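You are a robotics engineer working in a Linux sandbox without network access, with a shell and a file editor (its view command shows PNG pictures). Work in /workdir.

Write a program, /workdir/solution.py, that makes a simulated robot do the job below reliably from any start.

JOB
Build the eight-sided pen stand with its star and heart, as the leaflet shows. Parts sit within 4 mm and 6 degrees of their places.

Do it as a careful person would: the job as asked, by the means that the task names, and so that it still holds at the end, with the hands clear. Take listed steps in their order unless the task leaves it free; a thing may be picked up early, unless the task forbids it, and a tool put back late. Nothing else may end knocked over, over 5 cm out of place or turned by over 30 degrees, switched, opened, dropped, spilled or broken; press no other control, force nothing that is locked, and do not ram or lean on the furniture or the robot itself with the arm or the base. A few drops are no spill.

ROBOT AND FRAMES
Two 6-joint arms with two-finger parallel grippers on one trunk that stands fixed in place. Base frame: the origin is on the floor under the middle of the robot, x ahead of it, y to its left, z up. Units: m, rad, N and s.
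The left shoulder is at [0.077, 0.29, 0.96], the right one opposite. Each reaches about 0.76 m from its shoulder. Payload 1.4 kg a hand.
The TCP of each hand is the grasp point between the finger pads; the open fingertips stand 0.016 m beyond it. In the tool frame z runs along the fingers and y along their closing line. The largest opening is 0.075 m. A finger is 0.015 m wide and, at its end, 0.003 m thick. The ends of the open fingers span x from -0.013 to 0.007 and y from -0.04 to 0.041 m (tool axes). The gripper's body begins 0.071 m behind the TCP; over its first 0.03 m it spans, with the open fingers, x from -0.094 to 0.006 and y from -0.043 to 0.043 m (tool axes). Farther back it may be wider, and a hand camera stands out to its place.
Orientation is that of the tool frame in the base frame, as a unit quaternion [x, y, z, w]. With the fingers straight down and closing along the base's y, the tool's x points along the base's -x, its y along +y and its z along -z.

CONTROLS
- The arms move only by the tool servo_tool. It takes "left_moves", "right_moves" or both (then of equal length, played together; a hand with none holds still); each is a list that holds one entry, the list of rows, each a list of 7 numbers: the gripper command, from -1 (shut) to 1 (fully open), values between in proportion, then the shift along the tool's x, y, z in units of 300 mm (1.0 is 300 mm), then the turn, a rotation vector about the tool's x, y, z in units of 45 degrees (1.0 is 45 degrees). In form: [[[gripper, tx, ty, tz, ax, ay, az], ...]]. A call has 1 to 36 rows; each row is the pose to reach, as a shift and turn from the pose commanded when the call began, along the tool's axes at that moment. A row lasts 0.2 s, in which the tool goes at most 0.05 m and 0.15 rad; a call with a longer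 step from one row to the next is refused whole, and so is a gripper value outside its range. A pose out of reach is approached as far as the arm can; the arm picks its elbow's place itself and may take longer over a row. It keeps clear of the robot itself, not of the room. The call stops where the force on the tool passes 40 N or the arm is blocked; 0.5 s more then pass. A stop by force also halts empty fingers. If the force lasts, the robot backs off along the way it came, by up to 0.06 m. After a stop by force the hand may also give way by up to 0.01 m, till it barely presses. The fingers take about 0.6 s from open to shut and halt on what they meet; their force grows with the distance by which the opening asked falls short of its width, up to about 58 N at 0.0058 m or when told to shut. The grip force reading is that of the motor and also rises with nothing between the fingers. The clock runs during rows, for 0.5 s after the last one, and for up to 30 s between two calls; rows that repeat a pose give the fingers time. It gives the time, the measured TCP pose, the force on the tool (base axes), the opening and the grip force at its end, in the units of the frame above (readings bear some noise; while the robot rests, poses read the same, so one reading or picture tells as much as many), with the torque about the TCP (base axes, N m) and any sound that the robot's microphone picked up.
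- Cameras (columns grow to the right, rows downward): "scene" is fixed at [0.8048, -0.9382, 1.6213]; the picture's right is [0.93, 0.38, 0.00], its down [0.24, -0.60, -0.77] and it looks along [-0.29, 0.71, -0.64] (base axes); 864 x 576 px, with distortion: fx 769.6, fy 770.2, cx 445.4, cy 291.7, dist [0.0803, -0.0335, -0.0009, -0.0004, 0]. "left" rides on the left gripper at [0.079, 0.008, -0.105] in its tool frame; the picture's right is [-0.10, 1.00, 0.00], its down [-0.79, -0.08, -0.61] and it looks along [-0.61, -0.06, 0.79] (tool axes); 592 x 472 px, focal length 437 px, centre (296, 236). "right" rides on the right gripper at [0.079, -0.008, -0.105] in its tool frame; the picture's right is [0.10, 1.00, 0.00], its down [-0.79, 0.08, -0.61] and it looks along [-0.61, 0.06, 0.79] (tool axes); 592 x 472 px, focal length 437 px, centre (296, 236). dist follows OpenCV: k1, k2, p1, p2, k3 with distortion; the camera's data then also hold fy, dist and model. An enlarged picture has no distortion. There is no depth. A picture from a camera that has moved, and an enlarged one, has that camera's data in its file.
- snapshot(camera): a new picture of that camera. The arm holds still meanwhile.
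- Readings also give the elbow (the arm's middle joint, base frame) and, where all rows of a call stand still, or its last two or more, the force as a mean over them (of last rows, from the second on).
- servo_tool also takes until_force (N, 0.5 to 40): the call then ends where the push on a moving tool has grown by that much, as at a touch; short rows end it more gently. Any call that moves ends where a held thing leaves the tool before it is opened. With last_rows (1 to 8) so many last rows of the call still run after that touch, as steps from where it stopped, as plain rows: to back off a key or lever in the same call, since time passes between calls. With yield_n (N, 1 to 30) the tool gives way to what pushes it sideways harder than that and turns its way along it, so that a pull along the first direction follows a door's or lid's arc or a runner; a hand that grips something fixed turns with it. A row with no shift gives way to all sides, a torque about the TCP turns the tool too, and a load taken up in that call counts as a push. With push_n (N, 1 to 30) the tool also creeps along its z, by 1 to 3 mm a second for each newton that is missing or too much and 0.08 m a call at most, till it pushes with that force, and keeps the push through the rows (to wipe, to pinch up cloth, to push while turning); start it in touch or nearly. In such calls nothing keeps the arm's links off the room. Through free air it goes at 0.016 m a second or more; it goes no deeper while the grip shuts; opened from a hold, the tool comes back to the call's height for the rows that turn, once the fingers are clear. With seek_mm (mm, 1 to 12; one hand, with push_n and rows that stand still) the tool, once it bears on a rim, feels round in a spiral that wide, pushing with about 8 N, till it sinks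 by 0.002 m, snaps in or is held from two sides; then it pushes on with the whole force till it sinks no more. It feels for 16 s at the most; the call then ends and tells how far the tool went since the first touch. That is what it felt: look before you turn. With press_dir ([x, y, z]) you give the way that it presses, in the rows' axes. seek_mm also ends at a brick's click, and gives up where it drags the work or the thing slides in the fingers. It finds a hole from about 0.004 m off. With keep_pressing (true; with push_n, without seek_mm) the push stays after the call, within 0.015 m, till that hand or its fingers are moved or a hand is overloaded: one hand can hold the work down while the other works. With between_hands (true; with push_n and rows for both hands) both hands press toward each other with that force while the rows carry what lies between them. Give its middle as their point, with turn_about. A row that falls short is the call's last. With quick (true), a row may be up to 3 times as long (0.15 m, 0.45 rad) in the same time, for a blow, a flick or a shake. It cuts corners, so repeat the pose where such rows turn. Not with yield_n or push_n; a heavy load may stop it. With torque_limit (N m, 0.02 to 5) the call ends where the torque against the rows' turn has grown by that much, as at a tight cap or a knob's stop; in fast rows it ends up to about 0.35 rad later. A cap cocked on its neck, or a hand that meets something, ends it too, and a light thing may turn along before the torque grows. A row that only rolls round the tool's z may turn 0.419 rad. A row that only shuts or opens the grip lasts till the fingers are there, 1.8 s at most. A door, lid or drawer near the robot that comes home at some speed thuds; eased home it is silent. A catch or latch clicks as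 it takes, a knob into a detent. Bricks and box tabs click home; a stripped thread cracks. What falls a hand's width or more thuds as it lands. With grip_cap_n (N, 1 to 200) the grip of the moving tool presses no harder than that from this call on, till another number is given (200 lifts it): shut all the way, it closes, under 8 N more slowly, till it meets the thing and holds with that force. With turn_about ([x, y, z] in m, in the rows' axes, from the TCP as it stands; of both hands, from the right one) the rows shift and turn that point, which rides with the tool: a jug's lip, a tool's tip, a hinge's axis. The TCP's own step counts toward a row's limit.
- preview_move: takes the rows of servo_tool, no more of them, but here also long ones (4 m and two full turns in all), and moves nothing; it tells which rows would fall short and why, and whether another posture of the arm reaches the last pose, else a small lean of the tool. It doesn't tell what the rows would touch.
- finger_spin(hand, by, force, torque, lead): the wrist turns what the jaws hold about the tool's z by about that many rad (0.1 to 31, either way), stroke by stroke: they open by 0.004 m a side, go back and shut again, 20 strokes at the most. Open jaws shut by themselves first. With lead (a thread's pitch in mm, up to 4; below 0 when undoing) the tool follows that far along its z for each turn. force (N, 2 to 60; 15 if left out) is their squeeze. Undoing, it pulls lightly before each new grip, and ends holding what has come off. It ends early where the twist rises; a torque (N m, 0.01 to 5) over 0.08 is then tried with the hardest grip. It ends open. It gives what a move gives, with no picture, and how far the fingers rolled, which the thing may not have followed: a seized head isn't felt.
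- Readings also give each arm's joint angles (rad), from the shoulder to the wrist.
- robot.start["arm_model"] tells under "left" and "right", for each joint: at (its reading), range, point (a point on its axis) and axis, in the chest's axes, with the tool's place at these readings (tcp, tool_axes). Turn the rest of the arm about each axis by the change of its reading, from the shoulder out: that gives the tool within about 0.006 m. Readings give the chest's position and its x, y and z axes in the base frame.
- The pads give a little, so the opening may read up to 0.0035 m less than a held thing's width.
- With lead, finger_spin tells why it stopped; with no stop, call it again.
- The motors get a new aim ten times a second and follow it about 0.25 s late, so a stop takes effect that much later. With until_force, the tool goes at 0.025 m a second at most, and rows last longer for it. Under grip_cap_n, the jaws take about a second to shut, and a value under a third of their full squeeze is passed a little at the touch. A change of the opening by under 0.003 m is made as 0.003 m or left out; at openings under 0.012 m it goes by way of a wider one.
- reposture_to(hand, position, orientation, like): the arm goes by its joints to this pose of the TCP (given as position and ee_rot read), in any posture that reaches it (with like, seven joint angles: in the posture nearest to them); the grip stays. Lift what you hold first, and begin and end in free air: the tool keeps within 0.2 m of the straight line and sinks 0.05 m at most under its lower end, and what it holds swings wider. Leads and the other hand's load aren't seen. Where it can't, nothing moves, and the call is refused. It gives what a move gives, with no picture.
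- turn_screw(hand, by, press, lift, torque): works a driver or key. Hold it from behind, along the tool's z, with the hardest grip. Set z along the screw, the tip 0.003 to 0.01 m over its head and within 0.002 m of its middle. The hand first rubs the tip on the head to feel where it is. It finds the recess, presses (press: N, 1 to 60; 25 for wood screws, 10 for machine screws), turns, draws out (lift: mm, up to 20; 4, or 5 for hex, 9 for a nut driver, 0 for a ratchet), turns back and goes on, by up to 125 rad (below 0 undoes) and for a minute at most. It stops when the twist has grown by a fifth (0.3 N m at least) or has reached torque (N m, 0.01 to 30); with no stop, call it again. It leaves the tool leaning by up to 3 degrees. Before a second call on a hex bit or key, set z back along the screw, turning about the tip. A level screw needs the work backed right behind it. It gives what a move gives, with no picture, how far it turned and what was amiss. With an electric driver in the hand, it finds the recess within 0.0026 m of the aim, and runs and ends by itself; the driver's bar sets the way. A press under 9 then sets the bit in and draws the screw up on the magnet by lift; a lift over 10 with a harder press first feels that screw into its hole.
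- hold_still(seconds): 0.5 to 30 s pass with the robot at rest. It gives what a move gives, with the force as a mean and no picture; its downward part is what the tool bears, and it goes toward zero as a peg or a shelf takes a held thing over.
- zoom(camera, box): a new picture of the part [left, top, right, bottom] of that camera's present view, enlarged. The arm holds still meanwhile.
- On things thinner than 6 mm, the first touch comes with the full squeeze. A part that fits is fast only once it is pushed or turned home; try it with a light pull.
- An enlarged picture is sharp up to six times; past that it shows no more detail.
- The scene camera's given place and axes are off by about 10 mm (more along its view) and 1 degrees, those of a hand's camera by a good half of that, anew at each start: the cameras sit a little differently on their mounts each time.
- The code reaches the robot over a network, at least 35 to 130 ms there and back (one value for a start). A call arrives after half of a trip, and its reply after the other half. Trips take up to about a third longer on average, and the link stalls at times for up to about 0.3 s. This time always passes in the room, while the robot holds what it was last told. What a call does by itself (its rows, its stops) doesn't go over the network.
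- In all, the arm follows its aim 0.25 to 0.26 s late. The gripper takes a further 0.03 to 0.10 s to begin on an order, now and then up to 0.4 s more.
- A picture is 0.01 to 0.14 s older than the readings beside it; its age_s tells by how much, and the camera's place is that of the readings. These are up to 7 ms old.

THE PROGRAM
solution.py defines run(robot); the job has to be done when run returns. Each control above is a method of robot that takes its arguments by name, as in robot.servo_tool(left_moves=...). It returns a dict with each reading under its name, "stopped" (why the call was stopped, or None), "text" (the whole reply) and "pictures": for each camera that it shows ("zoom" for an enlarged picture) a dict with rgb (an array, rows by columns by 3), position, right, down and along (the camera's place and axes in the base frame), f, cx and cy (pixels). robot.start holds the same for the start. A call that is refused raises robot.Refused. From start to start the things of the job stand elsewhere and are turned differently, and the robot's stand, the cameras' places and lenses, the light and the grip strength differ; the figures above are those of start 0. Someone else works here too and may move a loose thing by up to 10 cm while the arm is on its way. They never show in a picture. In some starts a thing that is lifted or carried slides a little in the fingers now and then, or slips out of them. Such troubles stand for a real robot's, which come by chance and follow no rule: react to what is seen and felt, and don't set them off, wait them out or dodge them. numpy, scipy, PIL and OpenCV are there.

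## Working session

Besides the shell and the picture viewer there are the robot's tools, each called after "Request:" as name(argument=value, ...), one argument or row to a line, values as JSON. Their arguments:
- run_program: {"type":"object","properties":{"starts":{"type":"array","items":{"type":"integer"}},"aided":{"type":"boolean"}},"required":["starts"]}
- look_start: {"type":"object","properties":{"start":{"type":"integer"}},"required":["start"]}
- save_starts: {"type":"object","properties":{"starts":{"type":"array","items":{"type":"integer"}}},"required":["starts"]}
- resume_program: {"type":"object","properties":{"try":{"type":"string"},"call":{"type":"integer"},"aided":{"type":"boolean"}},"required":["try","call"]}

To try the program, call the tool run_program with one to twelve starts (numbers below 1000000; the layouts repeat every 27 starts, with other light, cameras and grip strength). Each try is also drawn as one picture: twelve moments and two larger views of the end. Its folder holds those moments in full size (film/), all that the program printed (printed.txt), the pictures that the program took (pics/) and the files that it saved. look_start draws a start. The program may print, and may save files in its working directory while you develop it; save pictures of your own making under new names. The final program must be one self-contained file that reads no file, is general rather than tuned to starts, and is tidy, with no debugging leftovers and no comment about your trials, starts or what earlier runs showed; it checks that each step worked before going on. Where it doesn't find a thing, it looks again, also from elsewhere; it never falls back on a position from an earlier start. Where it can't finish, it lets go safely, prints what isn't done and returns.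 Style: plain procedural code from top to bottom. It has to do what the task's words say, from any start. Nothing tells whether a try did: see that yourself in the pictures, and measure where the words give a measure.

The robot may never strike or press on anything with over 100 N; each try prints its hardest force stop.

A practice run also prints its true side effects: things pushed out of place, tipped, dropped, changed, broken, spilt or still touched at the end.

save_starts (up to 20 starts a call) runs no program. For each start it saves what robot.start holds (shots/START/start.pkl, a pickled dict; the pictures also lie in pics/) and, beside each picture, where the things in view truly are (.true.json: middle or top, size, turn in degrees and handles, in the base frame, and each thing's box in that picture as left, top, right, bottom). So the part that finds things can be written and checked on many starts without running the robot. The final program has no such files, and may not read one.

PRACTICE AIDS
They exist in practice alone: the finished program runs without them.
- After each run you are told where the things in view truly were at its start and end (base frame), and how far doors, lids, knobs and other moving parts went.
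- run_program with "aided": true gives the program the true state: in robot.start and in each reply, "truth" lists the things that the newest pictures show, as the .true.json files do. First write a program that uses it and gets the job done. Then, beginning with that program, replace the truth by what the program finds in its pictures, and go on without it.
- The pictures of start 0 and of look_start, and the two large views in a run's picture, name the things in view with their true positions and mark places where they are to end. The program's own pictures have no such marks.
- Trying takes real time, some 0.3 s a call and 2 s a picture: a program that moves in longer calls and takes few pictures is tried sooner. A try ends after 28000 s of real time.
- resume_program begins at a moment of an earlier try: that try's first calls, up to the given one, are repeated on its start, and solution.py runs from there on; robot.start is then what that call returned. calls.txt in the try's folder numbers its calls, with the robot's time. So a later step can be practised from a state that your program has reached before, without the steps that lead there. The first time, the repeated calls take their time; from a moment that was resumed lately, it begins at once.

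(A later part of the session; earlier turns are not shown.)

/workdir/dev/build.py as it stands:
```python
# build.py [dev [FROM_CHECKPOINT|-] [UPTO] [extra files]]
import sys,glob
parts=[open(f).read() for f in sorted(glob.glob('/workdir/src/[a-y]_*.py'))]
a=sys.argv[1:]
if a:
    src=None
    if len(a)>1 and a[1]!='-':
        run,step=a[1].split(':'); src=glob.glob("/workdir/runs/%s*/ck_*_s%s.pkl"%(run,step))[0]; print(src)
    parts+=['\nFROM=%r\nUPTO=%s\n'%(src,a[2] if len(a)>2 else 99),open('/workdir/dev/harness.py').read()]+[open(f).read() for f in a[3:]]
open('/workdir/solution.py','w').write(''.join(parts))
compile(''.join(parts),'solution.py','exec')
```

```bash
cd /workdir && cat src/m_build.py src/y_run.py; cat dev/harness.py
```

```text
# ---------------------------------------------------------------- the leaflet's steps

MOUTH, SEAT_DEPTH, RIM_SEAT = 29.6 * MM, 16 * MM, 117 * MM
SLOTS = dict(star=shift(-78 * MM, 24 * MM, MOUTH), heart=shift(-78 * MM, -24 * MM, MOUTH))
SIDE_STEPS = (-0.4, -0.4, -1.4, 0.6, -0.4, -2.4, 1.6, -1.4, 0.6)


def pocket(angle):
    """The mouth of the pocket that lies in this direction (degrees) from the ring's middle, in the base's axes."""
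    return turn(z=angle * DEG) @ shift(32.05 * MM, 0, MOUTH) @ turn(z=90 * DEG)


def target(hand, seat):
    """A place on the base, turned to suit the way that the hand holds its load."""
    arm = job.arms[hand]
    return facing(hand, arm.load, arm.hold, job.poses["base"] @ seat)


def offset_from(hand, seat):
    """Where the load is from a place on the base, in mm."""
    return (inv(target(hand, seat)) @ load_pose(hand))[:3, 3] / MM


def slouch(name, seat):
    """Measures a part that was let go in its seat. Gives its pose, and how far (m) its middle lies from its place."""
    hand = "left" if job.kinds[name] in STICKS else "right"
    spread = [1 * MM, 1 * MM, 2 * MM, 3 * DEG, 3 * DEG, 1 * DEG] if hand == "left" else [4 * MM] * 3 + [3 * DEG] * 3
    seen = measure(hand, name, seat, 6 * MM, spread, seat)
    if seen is None:
        return None, np.inf
    middle = shift(z=middle_of(job.kinds[name]))
    return seen, gap_between(seen @ middle, seat @ middle)[0] + max(lean_of(seen) - 5 * DEG, 0)


def centre_load(hand, seat):
    """Stands the load straight on the floor of its seat. Gives whether it is in that seat."""
    arm = job.arms[hand]
    for number, within_mm in enumerate((1.2, 1.2, 2, 2.5, 2.5)):
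        hidden = not measure_load(hand, 2 * MM, needed=False)
        foot = offset_from(hand, seat)
        top = inv(target(hand, seat)) @ load_pose(hand) @ shift(z=carry(inv(arm.hold), PAD)[2])
        if hidden or number == 4 or np.hypot(*foot[:2]) > 3.5 or (np.hypot(*top[:2, 3]) < within_mm * MM and foot[2] < 1.5):
            return np.hypot(*foot[:2]) <= 3.5 and foot[2] < 6
        nudge(hand, tool_for(hand, lifted(target(hand, seat), -0.5 * MM)))


def seat_load(hand, seat, width):
    """Lets go of the load in its seat and makes sure that it stays there. Gives False if it is not in the seat yet.

    An ornament or a rim that sags to one side as the fingers open is taken and straightened again.
    """
    arm, name = job.arms[hand], job.arms[hand].load
    for again in (True, True, False):
        if not centre_load(hand, seat):
            return False
        if name not in (*SLOTS, "rim") or not again:
            break
        grip(hand, width)
        if slouch(name, target(hand, seat))[1] < 2 * MM:
            break
        grip(hand, 0, GRIPS[name][2])
        measure_load(hand, 8 * MM)
    job.stands_in[name] = "base"
    let_go(hand, width, target(hand, seat))
    seen, far = slouch(name, job.poses[name])
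    if seen is None:
        raise Stuck(f"the {job.kinds[name]} part is lost")
    if far > 3.9 * MM:
        job.poses[name] = seen
        raise Stuck(f"the {job.kinds[name]} part sits crooked")
    job.fitted.add(name)
    return True


def stave_outside(rim):
    """Whether one of the staves looks more like standing outside the rim than inside it."""
    views = stand_views(["scene", "left"], points_of([("rim", rim)]), 2 * MM, things_of(standing("base")) + [("rim", rim)])
    top = np.array([(x, 0, z) for x in range(-6, 7, 2) for z in range(100, 111, 2)]) * MM
    inside = [(("plain", "green")[k % 2], job.poses["base"] @ lifted(pocket(45 * k), -SEAT_DEPTH)) for k in range(8)]
    for kind, frame in inside:
        leaning = frame @ turn(x=5 * DEG)
        others = [("rim", rim)] + things_of(["liner"]) + [stave for stave in inside if stave[1] is not frame]
        points = np.r_[carry(frame, top), carry(leaning, top)]
        if sum(gain(view, points, [(kind, leaning)] + others, [(kind, frame)] + others) for view in views) > 0.29:
            return True
    return False


def lower_onto(seat, free):
    """Lowers the right hand's load onto a seat, from the height (mm) at which it is free of it.

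    The rim goes down a little off the middle, so that the fingertip in it passes inside the staves' tops.
    """
    name = job.arms["right"].load
    aside = pose(carry(inv(job.arms["right"].hold), PAD) * (-0.1, -0.1, 0)) if name == "rim" else np.eye(4)

    def at(height, sway=np.eye(4)):
        return tool_for("right", lifted(target("right", seat), height * MM) @ sway)

    park("left")
    travel("right", raised("right", at(free), 0.03, 0))
    measure_load("right", 8 * MM)
    for _ in range(6):
        settle("right", at(free + 9))
        measure_load("right", 3 * MM)
        if np.hypot(*offset_from("right", seat)[:2]) > 2.5:
            continue
        if name == "rim":
            sways = wobble()
            step_through("right", at(free + 7, sways[0]), at(free - 3, sways[0]))
            play("right", [joints_for("right", at(free - 3, sway))[0] for sway in sways])
            step_through("right", at(free - 3, aside), pace=0.002)
        step_through("right", at(free - 6, aside), pace=0.002)
        if offset_from("right", seat)[2] > free - 2:
            settle("right", at(free - 6, aside), tries=1)
        if offset_from("right", seat)[2] < free - 2:
            step_through("right", at(1, aside), at(-2), pace=0.002)
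            measure_load("right", 3 * MM)
            down = offset_from("right", seat)[2] < 3 and not (name == "rim" and stave_outside(load_pose("right")))
            if down and seat_load("right", seat, GRIPS[name][0] * MM):
                return
        step_through("right", lifted(tool("right"), 0.012))
    raise Stuck(f"the {name} does not go down on its seat")


def insert(mouth, way):
    """Puts the foot of the left hand's load into a narrow hole, coming from one side of it (way).

    The part leans, lands with the low corner of its foot in the hole, and is pushed on till the rest follows.
    It leans to that side as well, so that the fingertips pass the tops of its neighbours.
    """
    _, half_width, lean, side_lean, release = STICKS[job.kinds[job.arms["left"].load]]
    signs = np.array([np.sign(lean), way, 1])

    def at(x, y, z, leaning):
        low_corner = half_width * np.sin(leaning * abs(lean) * DEG)
        return tool_for("left", target("left", mouth) @ pose(signs * (x, y, z + low_corner) * MM)
                        @ turn(-way * np.sqrt(leaning) * side_lean * DEG, leaning * lean * DEG, 0))

    def foot():
        return signs * offset_from("left", mouth)

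    park("right")
    travel("left", raised("left", at(-3, 32, 0, 1), 0.026, 0))
    step_through("left", at(-3, 22, 20, 1))
    measure_load("left", 8 * MM)
    for side in SIDE_STEPS:
        step_through("left", at(-3, side + 7, 13, 1), pace=0.005)
        for _ in range(3):
            nudge("left", at(-3, side, 8, 1))
            measure_load("left", 3 * MM, needed=False)
            if abs(foot()[0] + 3) < 2.5 and abs(foot()[1] - side) < 0.8:
                break
        nudge("left", at(-2.5, side, -3, 1))
        for push in (1.5, 4.5, 7.5):
            if foot()[0] < 0.5 and foot()[2] > -3:
                step_through("left", at(push, side, -5, 0.9), pace=0.001)
        if foot()[2] > -3:
            step_through("left", at(1, side, -8, 0.6), pace=0.002)
        if foot()[2] < -2.5:
            step_through("left", at(0, 0, -10, 0.2), at(0, 0, -17, 0))
            if foot()[2] < -8 and seat_load("left", lifted(mouth, -SEAT_DEPTH), release * MM):
                return
            step_through("left", lifted(tool("left"), (2 - foot()[2]) * MM))
        step_through("left", at(-3, side, 10, 1), pace=0.004)
    raise Stuck(f"the {job.kinds[job.arms['left'].load]} part does not go into its hole")


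def place_base():
    """Brings the base beside the holder, at the nearer of the two turns for the plain staves."""
    locate("base")
    job.turns = sorted(BLOCK_TURNS[:2], key=lambda block: gap_between(job.poses["base"], work_pose(block))[1]) + list(BLOCK_TURNS[2:])
    bring_base(job.turns[0])


def fit_ring(name, block, height, free):
    """Puts the liner or the rim on, by way of a better place on the table if it can't be taken where it is."""
    park("left")
    bring_base(job.turns[block])
    seat = job.poses["base"] @ shift(z=height)
    if not job.arms["right"].load:
        locate(name)
        if choose_grasp("right", name, seat) is None:
            set_aside(name, [job.poses["base"]])
        pick("right", [name], seat)
    lower_onto(shift(z=height), free)
    park("right")


def fit_stave(number):
    block, outward = job.turns[number // 2], (1, -1)[number % 2]
    kind = "plain" if block % 90 == 0 else "green"
    mouth = pocket(90 * outward - block - 180)
    bring_base(block)
    fetch([name for name in STAVES if job.kinds[name] == kind and name not in job.fitted], job.poses["base"] @ lifted(mouth, -SEAT_DEPTH))
    insert(mouth, outward)


def fit_ornament(name):
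    locate("base")
    fetch([name], job.poses["base"] @ lifted(SLOTS[name], -SEAT_DEPTH))
    insert(SLOTS[name], -1)


STEPS = [("the parts are found", survey, ()),
         ("the base is in reach", place_base, ()),
         ("the liner is on", fit_ring, ("liner", 0, MOUTH, 12)),
         *[(f"stave {number + 1} is in", fit_stave, (number,)) for number in range(8)],
         ("the rim is on", fit_ring, ("rim", -1, RIM_SEAT, 11)),
         ("the star is in", fit_ornament, ("star",)),
         ("the heart is in", fit_ornament, ("heart",))]


def regroup():
    """After a mishap: draws the hands back, and lays down a stick that is held by its edges."""
    for hand, arm in job.arms.items():
        if arm.load and opening(hand) < 0.4 * GRIPS[job.kinds[arm.load]][1] * MM:
            arm.load = None
        if not arm.load and arm.grip == -1:
            grip(hand, min(opening(hand) + 0.02, FULL_OPENING))
    for hand, arm in sorted(job.arms.items(), key=lambda entry: entry[1].load is not None):
        here = tool(hand)
        if here[2, 3] < 0.95:
            step_through(hand, raised(hand, here, 0.025, 0), raised(hand, here, 0.05, 0), pace=0.006)
        park(hand)
    for hand, arm in job.arms.items():
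        if arm.load and arm.load not in RADIUS and opening(hand) > 7 * MM:
            lay_down(hand)


def finish():
    """Leaves both hands empty and clear."""
    regroup()
    for hand, arm in job.arms.items():
        if arm.load in RADIUS:
            set_aside(arm.load, [job.poses["base"]])
        elif arm.load:
            lay_down(hand)


def attempt(step, arguments):
    """Does a step, and again after a mishap. Gives whether it is done."""
    for number in range(6):
        try:
            if number:
                regroup()
            step(*arguments)
            return True
        except (Stuck, job.robot.Refused) as trouble:
            print("Trouble:", trouble)
    return False


def run(robot):
    begin(robot)
    for number, (_, step, arguments) in enumerate(STEPS):
        if not attempt(step, arguments):
            print("Not so:", "; ".join(aim for aim, _, _ in STEPS[number:]))
            break
    attempt(finish, ())


# ======== dev harness
import pickle, time, sys, traceback
np.set_printoptions(precision=1,suppress=True,linewidth=200)
DEV=SimpleNamespace(calls=0,n=0,t0=time.time(),truth=[],views=[],out=open('log.txt','w'),pics=False,last_truth='')
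def say(*a):
    print('#%d'%DEV.calls,*a,file=DEV.out,flush=True)
def shout(*a): say(*a); print('#%d'%DEV.calls,*a)
_call=call
def call(control,**a):
    r=_call(control,**a); DEV.calls+=1; DEV.last=r
    if r.get('truth'):
        t=r['truth']; t=t.get('things',t) if isinstance(t,dict) else t
        DEV.truth=t
    if r.get('stopped'): shout('STOP',r['stopped'][:150])
    elif 'out of reach' in r.get('text',''): shout('OUT OF REACH')
    for line in r.get('text','').split('\n'):
        if 'sound' in line or 'hear' in line.split(':')[0]: say('SOUND',line[:150])
    return r
def pstr(F): return '(%.1f %.1f %.1f | %.1f %.1f %.1f)'%(*(F[:3,3]*1000),*(rotvec(F)/DEG))
def overlay(view,things,others=[],reach=2):
    im=np.clip(view['rgb'][...,::-1]*170,0,255).astype(np.uint8)
    if not things: return im
    o=outline_of(view,things,others)
    if len(o[0])==0: return im
    f,w=find_edges(view,o,reach)
    for u,ww in zip(project(view,o[0]),w):
        cv2.circle(im,tuple((u*16).astype(int)),14,(0,255,0) if ww>0.1 else (255,0,0),-1,cv2.LINE_AA,4)
    return im
def show(tag,view,things=[],others=[]):
    DEV.n+=1; cv2.imwrite('v%04d_%d_%s.jpg'%(DEV.calls,DEV.n,tag),overlay(view,things,others))
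def checkpoint(tag):
    d={k:v for k,v in vars(job).items() if k not in('robot','reading')}
    pickle.dump(d,open('ck_%d_%s.pkl'%(DEV.calls,tag),'wb'))
def restore(robot,path):
    vars(job).update(pickle.load(open(path,'rb'))); job.robot=robot; job.reading=robot.start; vars(job).setdefault('holds',{}); vars(job).setdefault('misses',[])
    DEV.calls=int(path.split('ck_')[-1].split('_')[0])
    if 'left_position' not in job.reading: call('hold_still',seconds=0.5)
def force(hand): return np.array(job.reading[hand+'_ft_force'])
def around(name,before=None,after=None):
    f=globals()[name]
    def g(*a,**k):
        b=before(*a,**k) if before else None
        try: r=f(*a,**k)
        except Stuck:
            if after: after('STUCK',b,*a,**k)
            raise
        if after: after(r,b,*a,**k)
        return r
    globals()[name]=g
_look=look
def look(*a,**k):
    v=_look(*a,**k); v['n']=DEV.calls; v['name']=a[0]; DEV.views=DEV.views[-3:]+[v]; return v
_fit=fit
def fit(*a,**k):
    r=_fit(*a,**k); DEV.shares=getattr(DEV,'shares',[])[-3:]+[r[1]]; return r
_best_fit=best_fit; DEV.dump=[]
NAMES=dict(plain='plain stave',green='green stave',star='card star',heart='card heart',liner='card liner',rim='eight-sided rim')
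def true_error(kind,F):
    base=[t for t in DEV.truth if t['name']=='pen stand base']; same=[t for t in DEV.truth if t['name']==NAMES[kind]]
    if not base or not same: return None
    B=pose(base[0]['centre'])@turn(z=base[0]['yaw']*DEG)@shift(0.026,0,-base[0]['size'][2]/2)
    mid=carry(F,(0,0,np.ptp(points_of([(kind,np.eye(4))],1)[:,2])/2))
    return min((carry(job.poses['base']@inv(B),t['centre']) for t in same),key=lambda p:np.linalg.norm(p-mid)),mid
def best_fit(*a,**k):
    keep=DEV.shares[-2:]; first=_fit(a[0],a[1],a[2],reaches_for(2.5*a[3]),a[4],a[5]); r=_best_fit(*a,**k); DEV.shares=keep+[r[1]]
    kind,F=a[1][0]; e=true_error(kind,r[0]@F); DEV.err=(F[:3,:3].T@(e[1]-e[0])/MM) if e else None
    DEV.dump.append(dict(n=DEV.calls,step=DEV.step,views=[(v['n'],v['name'],v['camera'].copy()) for v in a[0]],args=a[1:],true=e and e[0],result=r))
    if r[1]!=first[1]: say('    restart %.2f -> %.2f'%(first[1],r[1]),pstr(inv(first[0]@F)@r[0]@F))
    return r
def _ml(r,b,hand,doubt,**k):
    r={True:'',False:'HIDDEN'}.get(r,r)
    a=job.arms[hand]; T=tool(hand)
    say('  measure',r or '',np.array(DEV.shares[-3:])*100,'change',pstr(inv(T@b[0])@load_pose(hand)),'err',DEV.err,'at',pstr(inv(target(hand,getattr(DEV,'seat',np.eye(4))))@load_pose(hand)))
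    if DEV.pics or r:
        for v in DEV.views[-2:]: show('m',v,[(job.kinds[a.load],load_pose(hand))]+things_of(['base']),things_of(standing('base')))
around('measure_load',lambda hand,doubt,**k:(job.arms[hand].hold.copy(),job.poses['base'].copy()),_ml)
def _me(r,b,hand,name,frame,doubt,*a):
    if name==job.arms[hand].load and job.arms[hand].grip==-1: return
    say('  confirm',name,np.array(DEV.shares[-3:])*100,pstr(inv(frame)@r) if isinstance(r,np.ndarray) else r,'err',DEV.err)
    if not isinstance(r,np.ndarray) or DEV.shares[-1]<0.5:
        for v in DEV.views[-2:]: show('c',v,[(job.kinds[name],r if isinstance(r,np.ndarray) else frame)],things_of(standing(name)))
around('measure',None,_me)
def _rf(r,b,name,*a):
    say('  refit',name,r,'%.2f'%DEV.shares[-1],pstr(inv(b)@job.poses[name]))
    if not r or DEV.shares[-1]<0.6: show('refit',DEV.views[-1],things_of(group_of(name)),things_of(standing(*group_of(name))))
around('refit',lambda name,*a:job.poses[name].copy(),_rf)
around('find',None,lambda r,b,name,*a:say('  find',name,r))
around('pinch',None,lambda r,b,hand,name,grasp,*a:say('  pinch',name,r or '','tilt %.0f off %.0f'%(np.arccos(-grasp[2,2])/DEG,wrap(heading_of(grasp)-bearing(hand,grasp[:3,3]))/DEG),'width',opening(hand),pstr(inv(grasp)@tool(hand))))
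around('insert',lambda m,o:setattr(DEV,'seat',m))
around('lower_onto',lambda m,o:setattr(DEV,'seat',m))
around('offset_from',None,lambda r,b,hand,seat:say('    offset',r,'F',force(hand)))
around('set_aside',lambda n,p:say('ASIDE',n))
around('slide_base',lambda c,p:say('SLIDE',c[0],len(p)),lambda r,b,c,p:say('  slid',pstr(inv(p[-1])@job.poses['base'])))
around('sight',None,lambda r,b,*a:say('  sight',r,'%.2f'%DEV.shares[-1]))
around('stave_outside',None,lambda r,b,*a:say('  outside',r))
def _ff(r,b,name):
    F=job.poses[name]; same=[t for t in DEV.truth if t['name']==NAMES[job.kinds[name]]]; mid=carry(F,(0,0,middle_of(job.kinds[name])))
    t=min(same,key=lambda t:np.linalg.norm(t['centre']-mid)) if same else None
    say('  fallen',name,r,mid*1000,F[:3,2]*100,'up %.2f'%F[2,1],t and (t['centre'],t['yaw'],t['tilt']))
    if r:
        for v in DEV.views[-3:]: show('f',v,things_of([name]),things_of(standing(name)))
around('find_fallen',None,_ff)
around('take_by_edges',None,lambda r,b,hand,name,grasp,hold,wide:say('  edges',hand,r or '','tilt %.0f'%(np.arccos(-grasp[2,2])/DEG),'width',opening(hand),pstr(inv(hold))))
around('lay_down',None,lambda r,b,hand:say('  laid',hand,r or ''))
around('pass_over',None,lambda r,b,name,R,L:say('  passed',r or '',opening('left'),joints_for('right',R),joints_for('left',L)))
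around('regroup',lambda:say('REGROUP'))
_print=print
def print(*a,**k):
    if a and a[0]=='Trouble:': 
        say('TROUBLE',*a[1:]); same=str(a[1])==getattr(DEV,'trouble','') or 'forced' in str(a[1]); DEV.trouble=str(a[1]); a=('#%d'%DEV.calls,)+a
        if same: return
    _print(*a,**k)
DEV.log=[]
def _sd(r,b,hand,c,**o):
    a=job.arms[hand]; DEV.log.append(dict(n=DEV.calls,hand=hand,by=[f.name for f in traceback.extract_stack()][-7:-2],aim=a.aim.copy(),sag=a.sag.copy(),sent=a.sent.copy(),q=joints(hand),q0=b,path=np.array(c),F=force(hand),load=a.load))
around('send',lambda hand,c,**o:joints(hand),_sd)
def tell_truth():
    T=DEV.truth
    base=[t for t in T if t['name']=='pen stand base']
    if not base: return
    B=pose(base[0]['centre'])@turn(z=base[0]['yaw']*DEG)@shift(0.026,0,-base[0]['size'][2]/2)
    out=[]
    for t in T:
        p=carry(inv(B),t['centre'])*1000
        if t is not base[0] and np.hypot(*p[:2])<90: out.append('%s r%.0f a%.0f z%.0f t%d'%(t['name'].split()[0][:2]+t['name'].split()[-1][:2],np.hypot(*p[:2]),np.arctan2(p[1],p[0])/DEG,(t['foot_top_z'][0]-TABLE)*1000,t['tilt']))
    DEV.last_truth=', '.join(out); say('TRUTH',DEV.last_truth)
def verdict():
    if not DEV.truth: return ''
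    bad=[]; items=[x for x in DEV.last_truth.split(", ") if x]
    for it in items:
        n,r,a,z,t=it.split(); r,a,z,t=(float(x[1:]) for x in (r,a,z,t)); p=r*np.array([np.cos(a*DEG),np.sin(a*DEG)])
        want,zz={'cali':((0,0),30),'eiri':((0,0),117),'cast':((-78,24),14),'cahe':((-78,-24),14)}.get(n,(None,14))
        if want is None: b=round((a-45*(n=='grst'))/90)*90+45*(n=='grst'); want=31.5*np.array([np.cos(b*DEG),np.sin(b*DEG)])
        if np.linalg.norm(p-want)>2.5 or abs(z-zz)>1 or t>2: bad.append(it)
    return '%d parts; off: %s'%(len(items),bad)
def run(robot):
    first=0
    if FROM: restore(robot,FROM); first=int(FROM.split('_')[-1][1:-4])
    else: begin(robot)
    for number in range(first,min(UPTO,len(STEPS))):
        aim,step,arguments=STEPS[number]
        DEV.step=number; checkpoint('s%d'%number); say('=====',number,aim,'%.0fs'%(time.time()-DEV.t0))
        try:
            if not attempt(step,arguments): shout('GAVE UP',aim); break
        except Exception: shout('CRASH',traceback.format_exc()[-300:]); break
        if DEV.truth: tell_truth()
    else: checkpoint('s%d'%(number+1))
    attempt(finish,()); look('scene',points_of(things_of(group_of('base'))),0.03) if 'base' in job.poses else 0; tell_truth()
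    shout('FINAL',verdict())
    pickle.dump(DEV.dump,open('dump.pkl','wb')); pickle.dump(DEV.log,open('log.pkl','wb')); shout('end %.0fs'%(time.time()-DEV.t0))
```

```bash
cd /workdir && python3 dev/build.py dev && cat dev/dry.py | head -60; ls runs | tail -5
```

```text
# dry run of the planning on saved layouts, with ideal arms and no vision
exec(open('dev/lib.py').read())
class Fake:
    class Refused(Exception): pass
NOTE=[]; CNT=[0,0]
def setq(hand,q):
    T=forward(hand,q); job.reading[hand+'_position']=T[:3,3]; job.reading[hand+'_ee_rot']=Rotation.from_matrix(T[:3,:3]).as_quat()
def send(hand,commands,**o):
    a=job.arms[hand]; CNT[0]+=1+len(commands)//37; CNT[1]+=len(commands)
    prev=a.sent
    for q in commands:
        f,t=gap_between(forward(hand,prev),forward(hand,q))
        if f>.05 or t>.15: NOTE.append('LONG %.3f %.2f'%(f,t))
        if q[2]<0.27 or (q<JOINT_LOW).any() or (q>JOINT_HIGH).any(): 
            import traceback; m='LIMIT(%s %s)'%([f.name for f in traceback.extract_stack()][-4:-2],np.flatnonzero((q<JOINT_LOW)|(q>JOINT_HIGH)))
            if m not in NOTE: NOTE.append(m)
        prev=q
    a.sent=commands[-1]; setq(hand,a.sent)
LAG=LAG*0
def grip(hand,width,force=200,rows=4):
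    CNT[0]+=1
    job.reading[hand+'_width']=width if width else W[0]; job.arms[hand].grip=2*width/FULL_OPENING-1; return opening(hand)
W=[0]; _pinch=pinch
def pinch(hand,name,grasp,wide,width,force):
    W[0]=width; NOTE.append('%s:%d/%d'%(name.replace('stave ','s')[:4],round(np.arccos(-grasp[2,2])/DEG),round(wrap(heading_of(grasp)-bearing(hand,grasp[:3,3]))/DEG))+('e' if width==0.019 else '')); _pinch(hand,name,grasp,wide,width,force)
def refit(*a,**k): return True
def measure(hand,name,frame,*a): return frame
def stave_outside(r): return False
_sa=set_aside
def set_aside(name,path): NOTE.append('ASIDE'); _sa(name,path)
_sb=slide_base
PATHS=[]
def slide_base(c,path): PATHS.append(path); _sb(c,path)
ims=[]
for s in map(int,sys.argv[1:]) if sys.argv[1:] else range(20):
    t0=time.time(); NOTE.clear(); PATHS.clear(); CNT[:]=[0,0]
    tr=truth_of(s); TT=true_things(tr); T=dict(TT); H=T['holder']
    st=pickle.load(open(f'shots/{s}/start.pkl','rb')); pic=st['pictures']['scene']
    r=Fake(); r.start=st; begin(r)
    v=make_view(pic,white_of(pic['rgb'])); aim_camera(v,TT,[],0.05); aim_camera(v,TT,[],0.01); job.room=map_table(v,TT)
    names=['holder','star','heart']+STAVES
    for n,(k,F) in zip(names,full_holder(H)):
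        job.poses[n]=F; job.kinds[n]=k if k!='stave' else min((t for t in TT if t[0] in('plain','green')),key=lambda t:np.linalg.norm(t[1][:3,3]-F[:3,3]))[0]
    job.stands_in={n:'holder' for n in names[1:]}
    for n in('liner','base','rim'): job.kinds[n]=n; job.poses[n]=T[n]
    choose_work_place(); park('right'); park('left'); rimpos=None
    try:
        for aim,step,args in STEPS[1:]:
            if args[:1]==('rim',): rimpos=job.poses['rim']
            if args[:1]==('liner',): linpos=job.poses['liner']
            step(*args); NOTE.append('|')
    except Stuck as e: NOTE.append('STUCK '+str(e))
    print(s,'y%.0f'%(job.across*1000),' '.join(NOTE).replace(' | ','|'),CNT,'%.0fs'%(time.time()-t0),flush=True)
    X,Y=np.meshgrid(np.arange(-120,640,2),np.arange(260,-300,-2)); P=carry(H,np.stack([X,Y,0*X],-1)*MM)
    U=project(v,P).astype(np.float32); im=cv2.remap(pic['rgb'][...,::-1],U[...,0],U[...,1],cv2.INTER_LINEAR).copy()
    px=lambda p:((carry(inv(H),p)[...,:2]/MM-(-120,260))/(2,-2)).astype(np.int32)
    for i,path in enumerate(PATHS):
        for F in path[::3]+path[-1:]: cv2.polylines(im,[px(carry(F,np.c_[box(-104,52,-52,52),[0]*4]*MM))],True,[(255,0,0),(0,150,0),(0,0,255),(0,0,0)][i%4],1)
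    if rimpos is not None: cv2.circle(im,tuple(px(rimpos[:3,3])),21,(200,0,200),2); cv2.circle(im,tuple(px(linpos[:3,3])),14,(0,200,255),2)
    ims.append(im)
040_start144
040_start145
040_start146
041_start146
042_start140
```

Request:
run_program(
  starts=[147,148,149,150,151,152,153,154,162,163,164,165],
  aided=true,
)

```text
start 147: the program ran to its end; ended at 965 s after 588 calls; force stops 0; side effects: none; picture: runs/043_start147/film.png
truly, at the start (base frame, m): pen stand base middle [0.467, -0.109, 0.76], turned -135.0 degrees; card liner middle [0.583, -0.016, 0.776], turned 145.0 degrees; eight-sided rim middle [0.723, -0.273, 0.749], turned -109.0 degrees; card star middle [0.45, 0.111, 0.814], turned -42.0 degrees; card heart middle [0.493, 0.069, 0.784], turned -42.0 degrees; plain stave middle [0.325, -0.032, 0.803], turned -42.0 degrees; green stave middle [0.356, 0.003, 0.803], turned -42.0 degrees; plain stave middle [0.396, -0.033, 0.803], turned -42.0 degrees; green stave middle [0.365, -0.068, 0.803], turned -42.0 degrees; plain stave middle [0.427, 0.001, 0.803], turned -42.0 degrees; green stave middle [0.387, 0.037, 0.803], turned -42.0 degrees; plain stave middle [0.418, 0.071, 0.803], turned -42.0 degrees; green stave middle [0.458, 0.035, 0.803], turned -42.0 degrees; stave holder middle [0.405, 0.017, 0.75], turned -42.0 degrees; pen stand leaflet middle [0.723, 0.098, 0.873], turned -50.0 degrees
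truly, at the end (base frame, m): pen stand base middle [0.513, -0.082, 0.76], turned 12.0 degrees; card liner middle [0.538, -0.076, 0.806], turned 2.0 degrees; eight-sided rim middle [0.539, -0.076, 0.866], turned -79.0 degrees; card star middle [0.458, -0.072, 0.822], turned 12.0 degrees; card heart middle [0.467, -0.116, 0.792], turned 12.0 degrees; plain stave middle [0.567, -0.069, 0.811], turned -77.0 degrees; green stave middle [0.555, -0.051, 0.811], turned -32.0 degrees; plain stave middle [0.545, -0.107, 0.811], turned -168.0 degrees; green stave middle [0.564, -0.094, 0.811], turned -123.0 degrees; plain stave middle [0.531, -0.045, 0.811], turned -167.0 degrees; green stave middle [0.521, -0.103, 0.811], turned -33.0 degrees; plain stave middle [0.508, -0.083, 0.811], turned -78.0 degrees; green stave middle [0.512, -0.06, 0.811], turned -122.0 degrees; stave holder middle [0.404, 0.018, 0.75], turned -42.0 degrees
#588 FINAL 12 parts; off: ['cast r81 a165 z14 t3']
#588 end 963s

start 148: the program ran to its end; ended at 897 s after 542 calls; force stops 0; side effects: none; picture: runs/043_start148/film.png
truly, at the start (base frame, m): pen stand base middle [0.579, -0.052, 0.76], turned -151.0 degrees; card liner middle [0.43, -0.108, 0.776], turned 67.0 degrees; eight-sided rim middle [0.675, -0.249, 0.749], turned 118.0 degrees; card star middle [0.448, 0.126, 0.814], turned -41.0 degrees; card heart middle [0.492, 0.085, 0.784], turned -41.0 degrees; plain stave middle [0.326, -0.018, 0.803], turned -41.0 degrees; green stave middle [0.357, 0.016, 0.803], turned -41.0 degrees; plain stave middle [0.397, -0.019, 0.803], turned -41.0 degrees; green stave middle [0.367, -0.054, 0.803], turned -41.0 degrees; plain stave middle [0.427, 0.015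, 0.803], turned -41.0 degrees; green stave middle [0.387, 0.051, 0.803], turned -41.0 degrees; plain stave middle [0.417, 0.086, 0.803], turned -41.0 degrees; green stave middle [0.458, 0.05, 0.803], turned -41.0 degrees; stave holder middle [0.405, 0.031, 0.75], turned -41.0 degrees; pen stand leaflet middle [0.717, 0.109, 0.873], turned -46.0 degrees
truly, at the end (base frame, m): pen stand base middle [0.492, -0.087, 0.76], turned 7.0 degrees; card liner middle [0.518, -0.084, 0.806], turned -68.0 degrees; eight-sided rim middle [0.519, -0.084, 0.866], turned 142.0 degrees; card star middle [0.438, -0.069, 0.822], turned 7.0 degrees; card heart middle [0.444, -0.118, 0.792], turned 7.0 degrees; plain stave middle [0.548, -0.08, 0.811], turned -82.0 degrees; green stave middle [0.537, -0.06, 0.811], turned -37.0 degrees; plain stave middle [0.522, -0.115, 0.811], turned -172.0 degrees; green stave middle [0.543, -0.102, 0.811], turned -128.0 degrees; plain stave middle [0.514, -0.053, 0.811], turned -172.0 degrees; green stave middle [0.499, -0.109, 0.811], turned -37.0 degrees; plain stave middle [0.487, -0.087, 0.811], turned -83.0 degrees; green stave middle [0.494, -0.065, 0.811], turned -127.0 degrees; stave holder middle [0.404, 0.033, 0.75], turned -41.0 degrees; pen stand leaflet middle [0.717, 0.109, 0.873], turned -46.0 degrees
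#542 FINAL 12 parts; off: []
#542 end 890s

start 149: the program ran to its end; ended at 866 s after 570 calls; force stops 0; side effects: none; picture: runs/043_start149/film.png
truly, at the start (base frame, m): pen stand base middle [0.595, -0.086, 0.76], turned 99.0 degrees; card liner middle [0.55, -0.28, 0.776], turned 51.0 degrees; eight-sided rim middle [0.689, -0.273, 0.749], turned 88.0 degrees; card star middle [0.485, 0.163, 0.814], turned -36.0 degrees; card heart middle [0.533, 0.126, 0.784], turned -36.0 degrees; plain stave middle [0.376, 0.009, 0.803], turned -36.0 degrees; green stave middle [0.403, 0.046, 0.803], turned -36.0 degrees; plain stave middle [0.447, 0.014, 0.803], turned -36.0 degrees; green stave middle [0.42, -0.023, 0.803], turned -36.0 degrees; plain stave middle [0.474, 0.051, 0.803], turned -36.0 degrees; green stave middle [0.43, 0.083, 0.803], turned -36.0 degrees; plain stave middle [0.458, 0.12, 0.803], turned -36.0 degrees; green stave middle [0.501, 0.088, 0.803], turned -36.0 degrees; stave holder middle [0.451, 0.065, 0.75], turned -36.0 degrees
truly, at the end (base frame, m): pen stand base middle [0.538, -0.065, 0.76], turned 14.0 degrees; card liner middle [0.563, -0.059, 0.806], turned 29.0 degrees; eight-sided rim middle [0.564, -0.058, 0.866], turned 105.0 degrees; card star middle [0.482, -0.055, 0.822], turned 14.0 degrees; card heart middle [0.495, -0.102, 0.792], turned 14.0 degrees; plain stave middle [0.571, -0.089, 0.811], turned -166.0 degrees; green stave middle [0.579, -0.033, 0.811], turned -30.0 degrees; plain stave middle [0.593, -0.051, 0.811], turned -75.0 degrees; green stave middle [0.59, -0.074, 0.811], turned -120.0 degrees; plain stave middle [0.533, -0.066, 0.811], turned -76.0 degrees; green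 stave middle [0.548, -0.085, 0.811], turned -31.0 degrees; plain stave middle [0.556, -0.029, 0.811], turned -166.0 degrees; green stave middle [0.537, -0.043, 0.811], turned -121.0 degrees; stave holder middle [0.449, 0.066, 0.75], turned -36.0 degrees
#570 FINAL 12 parts; off: []
#570 end 886s

start 150: the program ran to its end; ended at 818 s after 513 calls; force stops 0; side effects: none; picture: runs/043_start150/film.png
truly, at the start (base frame, m): pen stand base middle [0.694, -0.094, 0.76], turned -36.0 degrees; card liner middle [0.67, -0.232, 0.776], turned -125.0 degrees; eight-sided rim middle [0.549, -0.133, 0.749], turned -31.0 degrees; card star middle [0.506, 0.165, 0.814], turned -41.0 degrees; card heart middle [0.55, 0.124, 0.784], turned -41.0 degrees; plain stave middle [0.386, 0.019, 0.803], turned -41.0 degrees; green stave middle [0.416, 0.054, 0.803], turned -41.0 degrees; plain stave middle [0.457, 0.019, 0.803], turned -41.0 degrees; green stave middle [0.427, -0.016, 0.803], turned -41.0 degrees; plain stave middle [0.486, 0.054, 0.803], turned -41.0 degrees; green stave middle [0.445, 0.089, 0.803], turned -41.0 degrees; plain stave middle [0.475, 0.124, 0.803], turned -41.0 degrees; green stave middle [0.516, 0.089, 0.803], turned -41.0 degrees; stave holder middle [0.464, 0.069, 0.75], turned -41.0 degrees; pen stand leaflet middle [0.769, 0.147, 0.873], turned -45.0 degrees
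truly, at the end (base frame, m): pen stand base middle [0.54, -0.063, 0.76], turned 10.0 degrees; card liner middle [0.566, -0.059, 0.806], turned -150.0 degrees; eight-sided rim middle [0.566, -0.059, 0.866], turned -35.0 degrees; card star middle [0.485, -0.049, 0.822], turned 10.0 degrees; card heart middle [0.494, -0.097, 0.792], turned 10.0 degrees; plain stave middle [0.571, -0.09, 0.811], turned -169.0 degrees; green stave middle [0.583, -0.034, 0.811], turned -34.0 degrees; plain stave middle [0.597, -0.053, 0.811], turned -79.0 degrees; green stave middle [0.592, -0.076, 0.811], turned -124.0 degrees; plain stave middle [0.535, -0.064, 0.811], turned -80.0 degrees; green stave middle [0.548, -0.084, 0.811], turned -35.0 degrees; plain stave middle [0.56, -0.029, 0.811], turned -170.0 degrees; green stave middle [0.541, -0.041, 0.811], turned -125.0 degrees; stave holder middle [0.463, 0.071, 0.75], turned -40.0 degrees
#513 FINAL 12 parts; off: []
#513 end 846s

start 151: the program ran to its end; ended at 807 s after 517 calls; force stops 0; side effects: none; picture: runs/043_start151/film.png
truly, at the start (base frame, m): pen stand base middle [0.568, -0.029, 0.76], turned -41.0 degrees; card liner middle [0.512, -0.161, 0.776], turned 66.0 degrees; eight-sided rim middle [0.628, -0.238, 0.749], turned -119.0 degrees; card star middle [0.439, 0.107, 0.814], turned -44.0 degrees; card heart middle [0.481, 0.064, 0.784], turned -44.0 degrees; plain stave middle [0.31, -0.031, 0.803], turned -44.0 degrees; green stave middle [0.342, 0.002, 0.803], turned -44.0 degrees; plain stave middle [0.381, -0.035, 0.803], turned -44.0 degrees; green stave middle [0.349, -0.069, 0.803], turned -44.0 degrees; plain stave middle [0.413, -0.002, 0.803], turned -44.0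 degrees; green stave middle [0.374, 0.035, 0.803], turned -44.0 degrees; plain stave middle [0.406, 0.068, 0.803], turned -44.0 degrees; green stave middle [0.445, 0.031, 0.803], turned -44.0 degrees; stave holder middle [0.392, 0.015, 0.75], turned -44.0 degrees
truly, at the end (base frame, m): pen stand base middle [0.494, -0.087, 0.76], turned 10.0 degrees; card liner middle [0.519, -0.082, 0.806], turned 37.0 degrees; eight-sided rim middle [0.52, -0.082, 0.866], turned -125.0 degrees; card star middle [0.439, -0.069, 0.822], turned 10.0 degrees; card heart middle [0.448, -0.12, 0.792], turned 10.0 degrees; plain stave middle [0.525, -0.113, 0.811], turned -169.0 degrees; green stave middle [0.538, -0.056, 0.811], turned -35.0 degrees; plain stave middle [0.55, -0.077, 0.811], turned -79.0 degrees; green stave middle [0.546, -0.1, 0.811], turned -124.0 degrees; plain stave middle [0.489, -0.087, 0.811], turned -80.0 degrees; green stave middle [0.502, -0.108, 0.811], turned -34.0 degrees; plain stave middle [0.515, -0.052, 0.811], turned -170.0 degrees; green stave middle [0.494, -0.064, 0.811], turned -125.0 degrees; stave holder middle [0.391, 0.016, 0.75], turned -44.0 degrees
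#517 FINAL 12 parts; off: ['cast r82 a161 z14 t3']
#517 end 749s

start 152: the program ran to its end; ended at 909 s after 575 calls; force stops 0; side effects: none; picture: runs/043_start152/film.png
truly, at the start (base frame, m): pen stand base middle [0.561, -0.011, 0.76], turned 67.0 degrees; card liner middle [0.443, -0.098, 0.776], turned -69.0 degrees; eight-sided rim middle [0.588, -0.196, 0.749], turned -14.0 degrees; card star middle [0.444, 0.18, 0.814], turned -38.0 degrees; card heart middle [0.49, 0.142, 0.784], turned -38.0 degrees; plain stave middle [0.33, 0.029, 0.803], turned -38.0 degrees; green stave middle [0.358, 0.066, 0.803], turned -38.0 degrees; plain stave middle [0.401, 0.033, 0.803], turned -38.0 degrees; green stave middle [0.373, -0.004, 0.803], turned -38.0 degrees; plain stave middle [0.429, 0.069, 0.803], turned -38.0 degrees; green stave middle [0.387, 0.102, 0.803], turned -38.0 degrees; plain stave middle [0.415, 0.138, 0.803], turned -38.0 degrees; green stave middle [0.458, 0.105, 0.803], turned -38.0 degrees; stave holder middle [0.406, 0.083, 0.75], turned -38.0 degrees; pen stand leaflet middle [0.712, 0.154, 0.873], turned -42.0 degrees
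truly, at the end (base frame, m): pen stand base middle [0.508, -0.024, 0.76], turned 13.0 degrees; card liner middle [0.533, -0.018, 0.806], turned -108.0 degrees; eight-sided rim middle [0.534, -0.017, 0.866], turned -32.0 degrees; card star middle [0.453, -0.015, 0.822], turned 13.0 degrees; card heart middle [0.463, -0.059, 0.792], turned 13.0 degrees; plain stave middle [0.54, -0.049, 0.811], turned -166.0 degrees; green stave middle [0.55, 0.007, 0.811], turned -32.0 degrees; plain stave middle [0.563, -0.012, 0.811], turned -77.0 degrees; green stave middle [0.56, -0.035, 0.811], turned -122.0 degrees; plain stave middle [0.503, -0.025, 0.811], turned -77.0 degrees; green stave middle [0.517, -0.044, 0.811], turned -31.0 degrees; plain stave middle [0.527, 0.012, 0.811], turned -167.0 degrees; green stave middle [0.507, -0.002, 0.811], turned -122.0 degrees; stave holder middle [0.404, 0.085, 0.75], turned -38.0 degrees
#91 Trouble: the liner is not where it was
#575 FINAL 12 parts; off: ['cast r80 a165 z14 t3']
#575 end 913s

start 153: the program ran to its end; ended at 867 s after 557 calls; force stops 0; side effects: none; picture: runs/043_start153/film.png
truly, at the start (base frame, m): pen stand base middle [0.607, -0.02, 0.76], turned 51.0 degrees; card liner middle [0.752, -0.18, 0.776], turned 110.0 degrees; eight-sided rim middle [0.618, -0.264, 0.749], turned 154.0 degrees; card star middle [0.49, 0.146, 0.814], turned -36.0 degrees; card heart middle [0.537, 0.11, 0.784], turned -36.0 degrees; plain stave middle [0.382, -0.009, 0.803], turned -36.0 degrees; green stave middle [0.409, 0.028, 0.803], turned -36.0 degrees; plain stave middle [0.453, -0.003, 0.803], turned -36.0 degrees; green stave middle [0.426, -0.04, 0.803], turned -36.0 degrees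; plain stave middle [0.48, 0.035, 0.803], turned -36.0 degrees; green stave middle [0.436, 0.066, 0.803], turned -36.0 degrees; plain stave middle [0.463, 0.103, 0.803], turned -36.0 degrees; green stave middle [0.506, 0.072, 0.803], turned -36.0 degrees; stave holder middle [0.456, 0.048, 0.75], turned -36.0 degrees
truly, at the end (base frame, m): pen stand base middle [0.547, -0.078, 0.76], turned 10.0 degrees; card liner middle [0.573, -0.074, 0.806], turned 89.0 degrees; eight-sided rim middle [0.574, -0.074, 0.866], turned 145.0 degrees; card star middle [0.492, -0.063, 0.822], turned 10.0 degrees; card heart middle [0.5, -0.111, 0.792], turned 9.0 degrees; plain stave middle [0.578, -0.104, 0.811], turned -171.0 degrees; green stave middle [0.591, -0.05, 0.811], turned -35.0 degrees; plain stave middle [0.603, -0.069, 0.811], turned -80.0 degrees; green stave middle [0.597, -0.092, 0.811], turned -125.0 degrees; plain stave middle [0.542, -0.08, 0.811], turned -80.0 degrees; green stave middle [0.555, -0.1, 0.811], turned -35.0 degrees; plain stave middle [0.568, -0.044, 0.811], turned -170.0 degrees; green stave middle [0.548, -0.057, 0.811], turned -125.0 degrees; stave holder middle [0.453, 0.05, 0.75], turned -36.0 degrees
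#557 FINAL 12 parts; off: []
#557 end 916s

start 154: the program ran to its end; ended at 857 s after 547 calls; force stops 0; side effects: none; picture: runs/043_start154/film.png
truly, at the start (base frame, m): pen stand base middle [0.492, -0.099, 0.76], turned 46.0 degrees; card liner middle [0.673, -0.318, 0.776], turned -142.0 degrees; eight-sided rim middle [0.555, -0.214, 0.749], turned 75.0 degrees; card star middle [0.448, 0.136, 0.814], turned -42.0 degrees; card heart middle [0.491, 0.094, 0.784], turned -42.0 degrees; plain stave middle [0.324, -0.007, 0.803], turned -42.0 degrees; green stave middle [0.354, 0.028, 0.803], turned -42.0 degrees; plain stave middle [0.395, -0.009, 0.803], turned -42.0 degrees; green stave middle [0.364, -0.043, 0.803], turned -42.0 degrees; plain stave middle [0.425, 0.026, 0.803], turned -42.0 degrees; green stave middle [0.385, 0.062, 0.803], turned -42.0 degrees; plain stave middle [0.416, 0.096, 0.803], turned -42.0 degrees; green stave middle [0.456, 0.06, 0.803], turned -42.0 degrees; stave holder middle [0.403, 0.042, 0.75], turned -42.0 degrees; pen stand leaflet middle [0.739, 0.095, 0.873], turned -44.0 degrees
truly, at the end (base frame, m): pen stand base middle [0.482, -0.088, 0.76], turned 11.0 degrees; card liner middle [0.508, -0.083, 0.806], turned -157.0 degrees; eight-sided rim middle [0.508, -0.084, 0.866], turned 56.0 degrees; card star middle [0.426, -0.074, 0.822], turned 11.0 degrees; card heart middle [0.436, -0.122, 0.792], turned 11.0 degrees; plain stave middle [0.513, -0.113, 0.811], turned -168.0 degrees; green stave middle [0.525, -0.058, 0.811], turned -33.0 degrees; plain stave middle [0.537, -0.078, 0.811], turned -78.0 degrees; green stave middle [0.533, -0.1, 0.811], turned -124.0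 degrees; plain stave middle [0.477, -0.089, 0.811], turned -79.0 degrees; green stave middle [0.491, -0.108, 0.811], turned -33.0 degrees; plain stave middle [0.501, -0.053, 0.811], turned -168.0 degrees; green stave middle [0.482, -0.066, 0.811], turned -123.0 degrees; stave holder middle [0.402, 0.043, 0.75], turned -42.0 degrees
#547 FINAL 12 parts; off: []
#547 end 870s

start 162: the program ran to its end; ended at 930 s after 598 calls; force stops 0; side effects: none; picture: runs/043_start162/film.png
truly, at the start (base frame, m): pen stand base middle [0.555, -0.056, 0.76], turned -142.0 degrees; card liner middle [0.673, -0.108, 0.776], turned -8.0 degrees; eight-sided rim middle [0.658, -0.268, 0.749], turned 27.0 degrees; card star middle [0.468, 0.087, 0.814], turned -58.0 degrees; card heart middle [0.498, 0.035, 0.784], turned -58.0 degrees; plain stave middle [0.309, -0.017, 0.803], turned -58.0 degrees; green stave middle [0.348, 0.008, 0.803], turned -58.0 degrees; plain stave middle [0.377, -0.038, 0.803], turned -58.0 degrees; green stave middle [0.338, -0.062, 0.803], turned -58.0 degrees; plain stave middle [0.416, -0.013, 0.803], turned -58.0 degrees; green stave middle [0.387, 0.033, 0.803], turned -58.0 degrees; plain stave middle [0.426, 0.057, 0.803], turned -58.0 degrees; green stave middle [0.455, 0.011, 0.803], turned -58.0 degrees; stave holder middle [0.399, 0.008, 0.75], turned -58.0 degrees
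truly, at the end (base frame, m): pen stand base middle [0.489, -0.104, 0.76], turned 4.0 degrees; card liner middle [0.515, -0.103, 0.806], turned -137.0 degrees; eight-sided rim middle [0.516, -0.103, 0.866], turned 48.0 degrees; card star middle [0.436, -0.083, 0.822], turned 4.0 degrees; card heart middle [0.439, -0.131, 0.792], turned 3.0 degrees; plain stave middle [0.545, -0.1, 0.811], turned -86.0 degrees; green stave middle [0.535, -0.08, 0.811], turned -41.0 degrees; plain stave middle [0.517, -0.134, 0.811], turned -176.0 degrees; green stave middle [0.539, -0.123, 0.811], turned -130.0 degrees; plain stave middle [0.513, -0.072, 0.811], turned -176.0 degrees; green stave middle [0.494, -0.126, 0.811], turned -41.0 degrees; plain stave middle [0.484, -0.104, 0.811], turned -85.0 degrees; green stave middle [0.492, -0.082, 0.811], turned -131.0 degrees; stave holder middle [0.399, 0.01, 0.75], turned -57.0 degrees; pen stand leaflet middle [0.712, 0.113, 0.873], turned -43.0 degrees
#598 FINAL 12 parts; off: []
#598 end 938s

start 163: the program ran to its end; ended at 914 s after 558 calls; force stops 0; side effects: none; picture: runs/043_start163/film.png
truly, at the start (base frame, m): pen stand base middle [0.602, 0.042, 0.76], turned 148.0 degrees; card liner middle [0.475, -0.044, 0.776], turned 60.0 degrees; eight-sided rim middle [0.642, -0.255, 0.749], turned 18.0 degrees; card star middle [0.462, 0.165, 0.814], turned -45.0 degrees; card heart middle [0.503, 0.121, 0.784], turned -45.0 degrees; plain stave middle [0.33, 0.029, 0.803], turned -45.0 degrees; green stave middle [0.363, 0.062, 0.803], turned -45.0 degrees; plain stave middle [0.401, 0.024, 0.803], turned -45.0 degrees; green stave middle [0.368, -0.009, 0.803], turned -45.0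 degrees; plain stave middle [0.433, 0.056, 0.803], turned -45.0 degrees; green stave middle [0.395, 0.094, 0.803], turned -45.0 degrees; plain stave middle [0.428, 0.127, 0.803], turned -45.0 degrees; green stave middle [0.466, 0.089, 0.803], turned -45.0 degrees; stave holder middle [0.412, 0.073, 0.75], turned -45.0 degrees; pen stand leaflet middle [0.711, 0.202, 0.873], turned -45.0 degrees
truly, at the end (base frame, m): pen stand base middle [0.505, -0.038, 0.76], turned 14.0 degrees; card liner middle [0.53, -0.032, 0.806], turned -68.0 degrees; eight-sided rim middle [0.532, -0.032, 0.866], turned 14.0 degrees; card star middle [0.45, -0.028, 0.822], turned 14.0 degrees; card heart middle [0.46, -0.073, 0.792], turned 14.0 degrees; plain stave middle [0.56, -0.024, 0.811], turned -76.0 degrees; green stave middle [0.546, -0.006, 0.811], turned -31.0 degrees; plain stave middle [0.538, -0.062, 0.811], turned -166.0 degrees; green stave middle [0.557, -0.048, 0.811], turned -121.0 degrees; plain stave middle [0.523, -0.001, 0.811], turned -166.0 degrees; green stave middle [0.515, -0.059, 0.811], turned -31.0 degrees; plain stave middle [0.5, -0.039, 0.811], turned -76.0 degrees; green stave middle [0.504, -0.015, 0.811], turned -121.0 degrees; stave holder middle [0.411, 0.074, 0.75], turned -45.0 degrees; pen stand leaflet middle [0.711, 0.202, 0.873], turned -45.0 degrees
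#558 FINAL 12 parts; off: []
#558 end 894s

start 164: the program ran to its end; ended at 875 s after 543 calls; force stops 0; side effects: none; picture: runs/043_start164/film.png
truly, at the start (base frame, m): pen stand base middle [0.595, -0.016, 0.76], turned 151.0 degrees; card liner middle [0.517, -0.155, 0.776], turned 156.0 degrees; eight-sided rim middle [0.701, -0.173, 0.749], turned -37.0 degrees; card star middle [0.447, 0.199, 0.814], turned -34.0 degrees; card heart middle [0.496, 0.164, 0.784], turned -34.0 degrees; plain stave middle [0.344, 0.041, 0.803], turned -34.0 degrees; green stave middle [0.369, 0.079, 0.803], turned -34.0 degrees; plain stave middle [0.414, 0.048, 0.803], turned -34.0 degrees; green stave middle [0.388, 0.01, 0.803], turned -34.0 degrees; plain stave middle [0.44, 0.087, 0.803], turned -34.0 degrees; green stave middle [0.395, 0.117, 0.803], turned -34.0 degrees; plain stave middle [0.421, 0.155, 0.803], turned -34.0 degrees; green stave middle [0.466, 0.125, 0.803], turned -34.0 degrees; stave holder middle [0.416, 0.1, 0.75], turned -34.0 degrees; pen stand leaflet middle [0.707, 0.18, 0.873], turned -51.0 degrees
truly, at the end (base frame, m): pen stand base middle [0.514, -0.026, 0.76], turned 13.0 degrees; card liner middle [0.54, -0.02, 0.806], turned 29.0 degrees; eight-sided rim middle [0.537, -0.02, 0.866], turned -33.0 degrees; card star middle [0.459, -0.017, 0.822], turned 13.0 degrees; card heart middle [0.469, -0.06, 0.792], turned 13.0 degrees; plain stave middle [0.569, -0.013, 0.811], turned -77.0 degrees; green stave middle [0.556, 0.006, 0.811], turned -31.0 degrees; plain stave middle [0.546, -0.05, 0.811], turned -167.0 degrees; green stave middle [0.565, -0.036, 0.811], turned -122.0 degrees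; plain stave middle [0.532, 0.01, 0.811], turned -168.0 degrees; green stave middle [0.523, -0.047, 0.811], turned -32.0 degrees; plain stave middle [0.508, -0.027, 0.811], turned -77.0 degrees; green stave middle [0.512, -0.003, 0.811], turned -122.0 degrees; stave holder middle [0.415, 0.1, 0.75], turned -34.0 degrees; pen stand leaflet middle [0.707, 0.18, 0.873], turned -51.0 degrees
#32 OUT OF REACH
#32 Trouble: the right arm was stopped: out of reach
#543 FINAL 12 parts; off: ['cast r80 a165 z14 t3']
#543 end 880s

start 165: the program ran to its end; ended at 835 s after 546 calls; force stops 0; side effects: none; picture: runs/043_start165/film.png
truly, at the start (base frame, m): pen stand base middle [0.534, -0.013, 0.76], turned 27.0 degrees; card liner middle [0.685, -0.08, 0.776], turned 29.0 degrees; eight-sided rim middle [0.618, -0.198, 0.749], turned 109.0 degrees; card star middle [0.459, 0.18, 0.814], turned -44.0 degrees; card heart middle [0.501, 0.137, 0.784], turned -44.0 degrees; plain stave middle [0.33, 0.042, 0.803], turned -44.0 degrees; green stave middle [0.362, 0.075, 0.803], turned -44.0 degrees; plain stave middle [0.401, 0.038, 0.803], turned -44.0 degrees; green stave middle [0.369, 0.005, 0.803], turned -44.0 degrees; plain stave middle [0.432, 0.071, 0.803], turned -44.0 degrees; green stave middle [0.394, 0.109, 0.803], turned -44.0 degrees; plain stave middle [0.425, 0.142, 0.803], turned -44.0 degrees; green stave middle [0.464, 0.104, 0.803], turned -44.0 degrees; stave holder middle [0.411, 0.088, 0.75], turned -44.0 degrees
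truly, at the end (base frame, m): pen stand base middle [0.498, -0.027, 0.76], turned 11.0 degrees; card liner middle [0.523, -0.023, 0.806], turned -2.0 degrees; eight-sided rim middle [0.523, -0.022, 0.866], turned 100.0 degrees; card star middle [0.443, -0.017, 0.822], turned 11.0 degrees; card heart middle [0.452, -0.061, 0.792], turned 10.0 degrees; plain stave middle [0.53, -0.054, 0.811], turned -170.0 degrees; green stave middle [0.54, 0.002, 0.811], turned -35.0 degrees; plain stave middle [0.553, -0.017, 0.811], turned -80.0 degrees; green stave middle [0.549, -0.039, 0.811], turned -125.0 degrees; plain stave middle [0.493, -0.028, 0.811], turned -79.0 degrees; green stave middle [0.506, -0.049, 0.811], turned -35.0 degrees; plain stave middle [0.518, 0.008, 0.811], turned -169.0 degrees; green stave middle [0.498, -0.005, 0.811], turned -124.0 degrees; stave holder middle [0.41, 0.089, 0.75], turned -44.0 degrees
#546 FINAL 12 parts; off: ['cast r81 a165 z14 t3']
#546 end 844s
```

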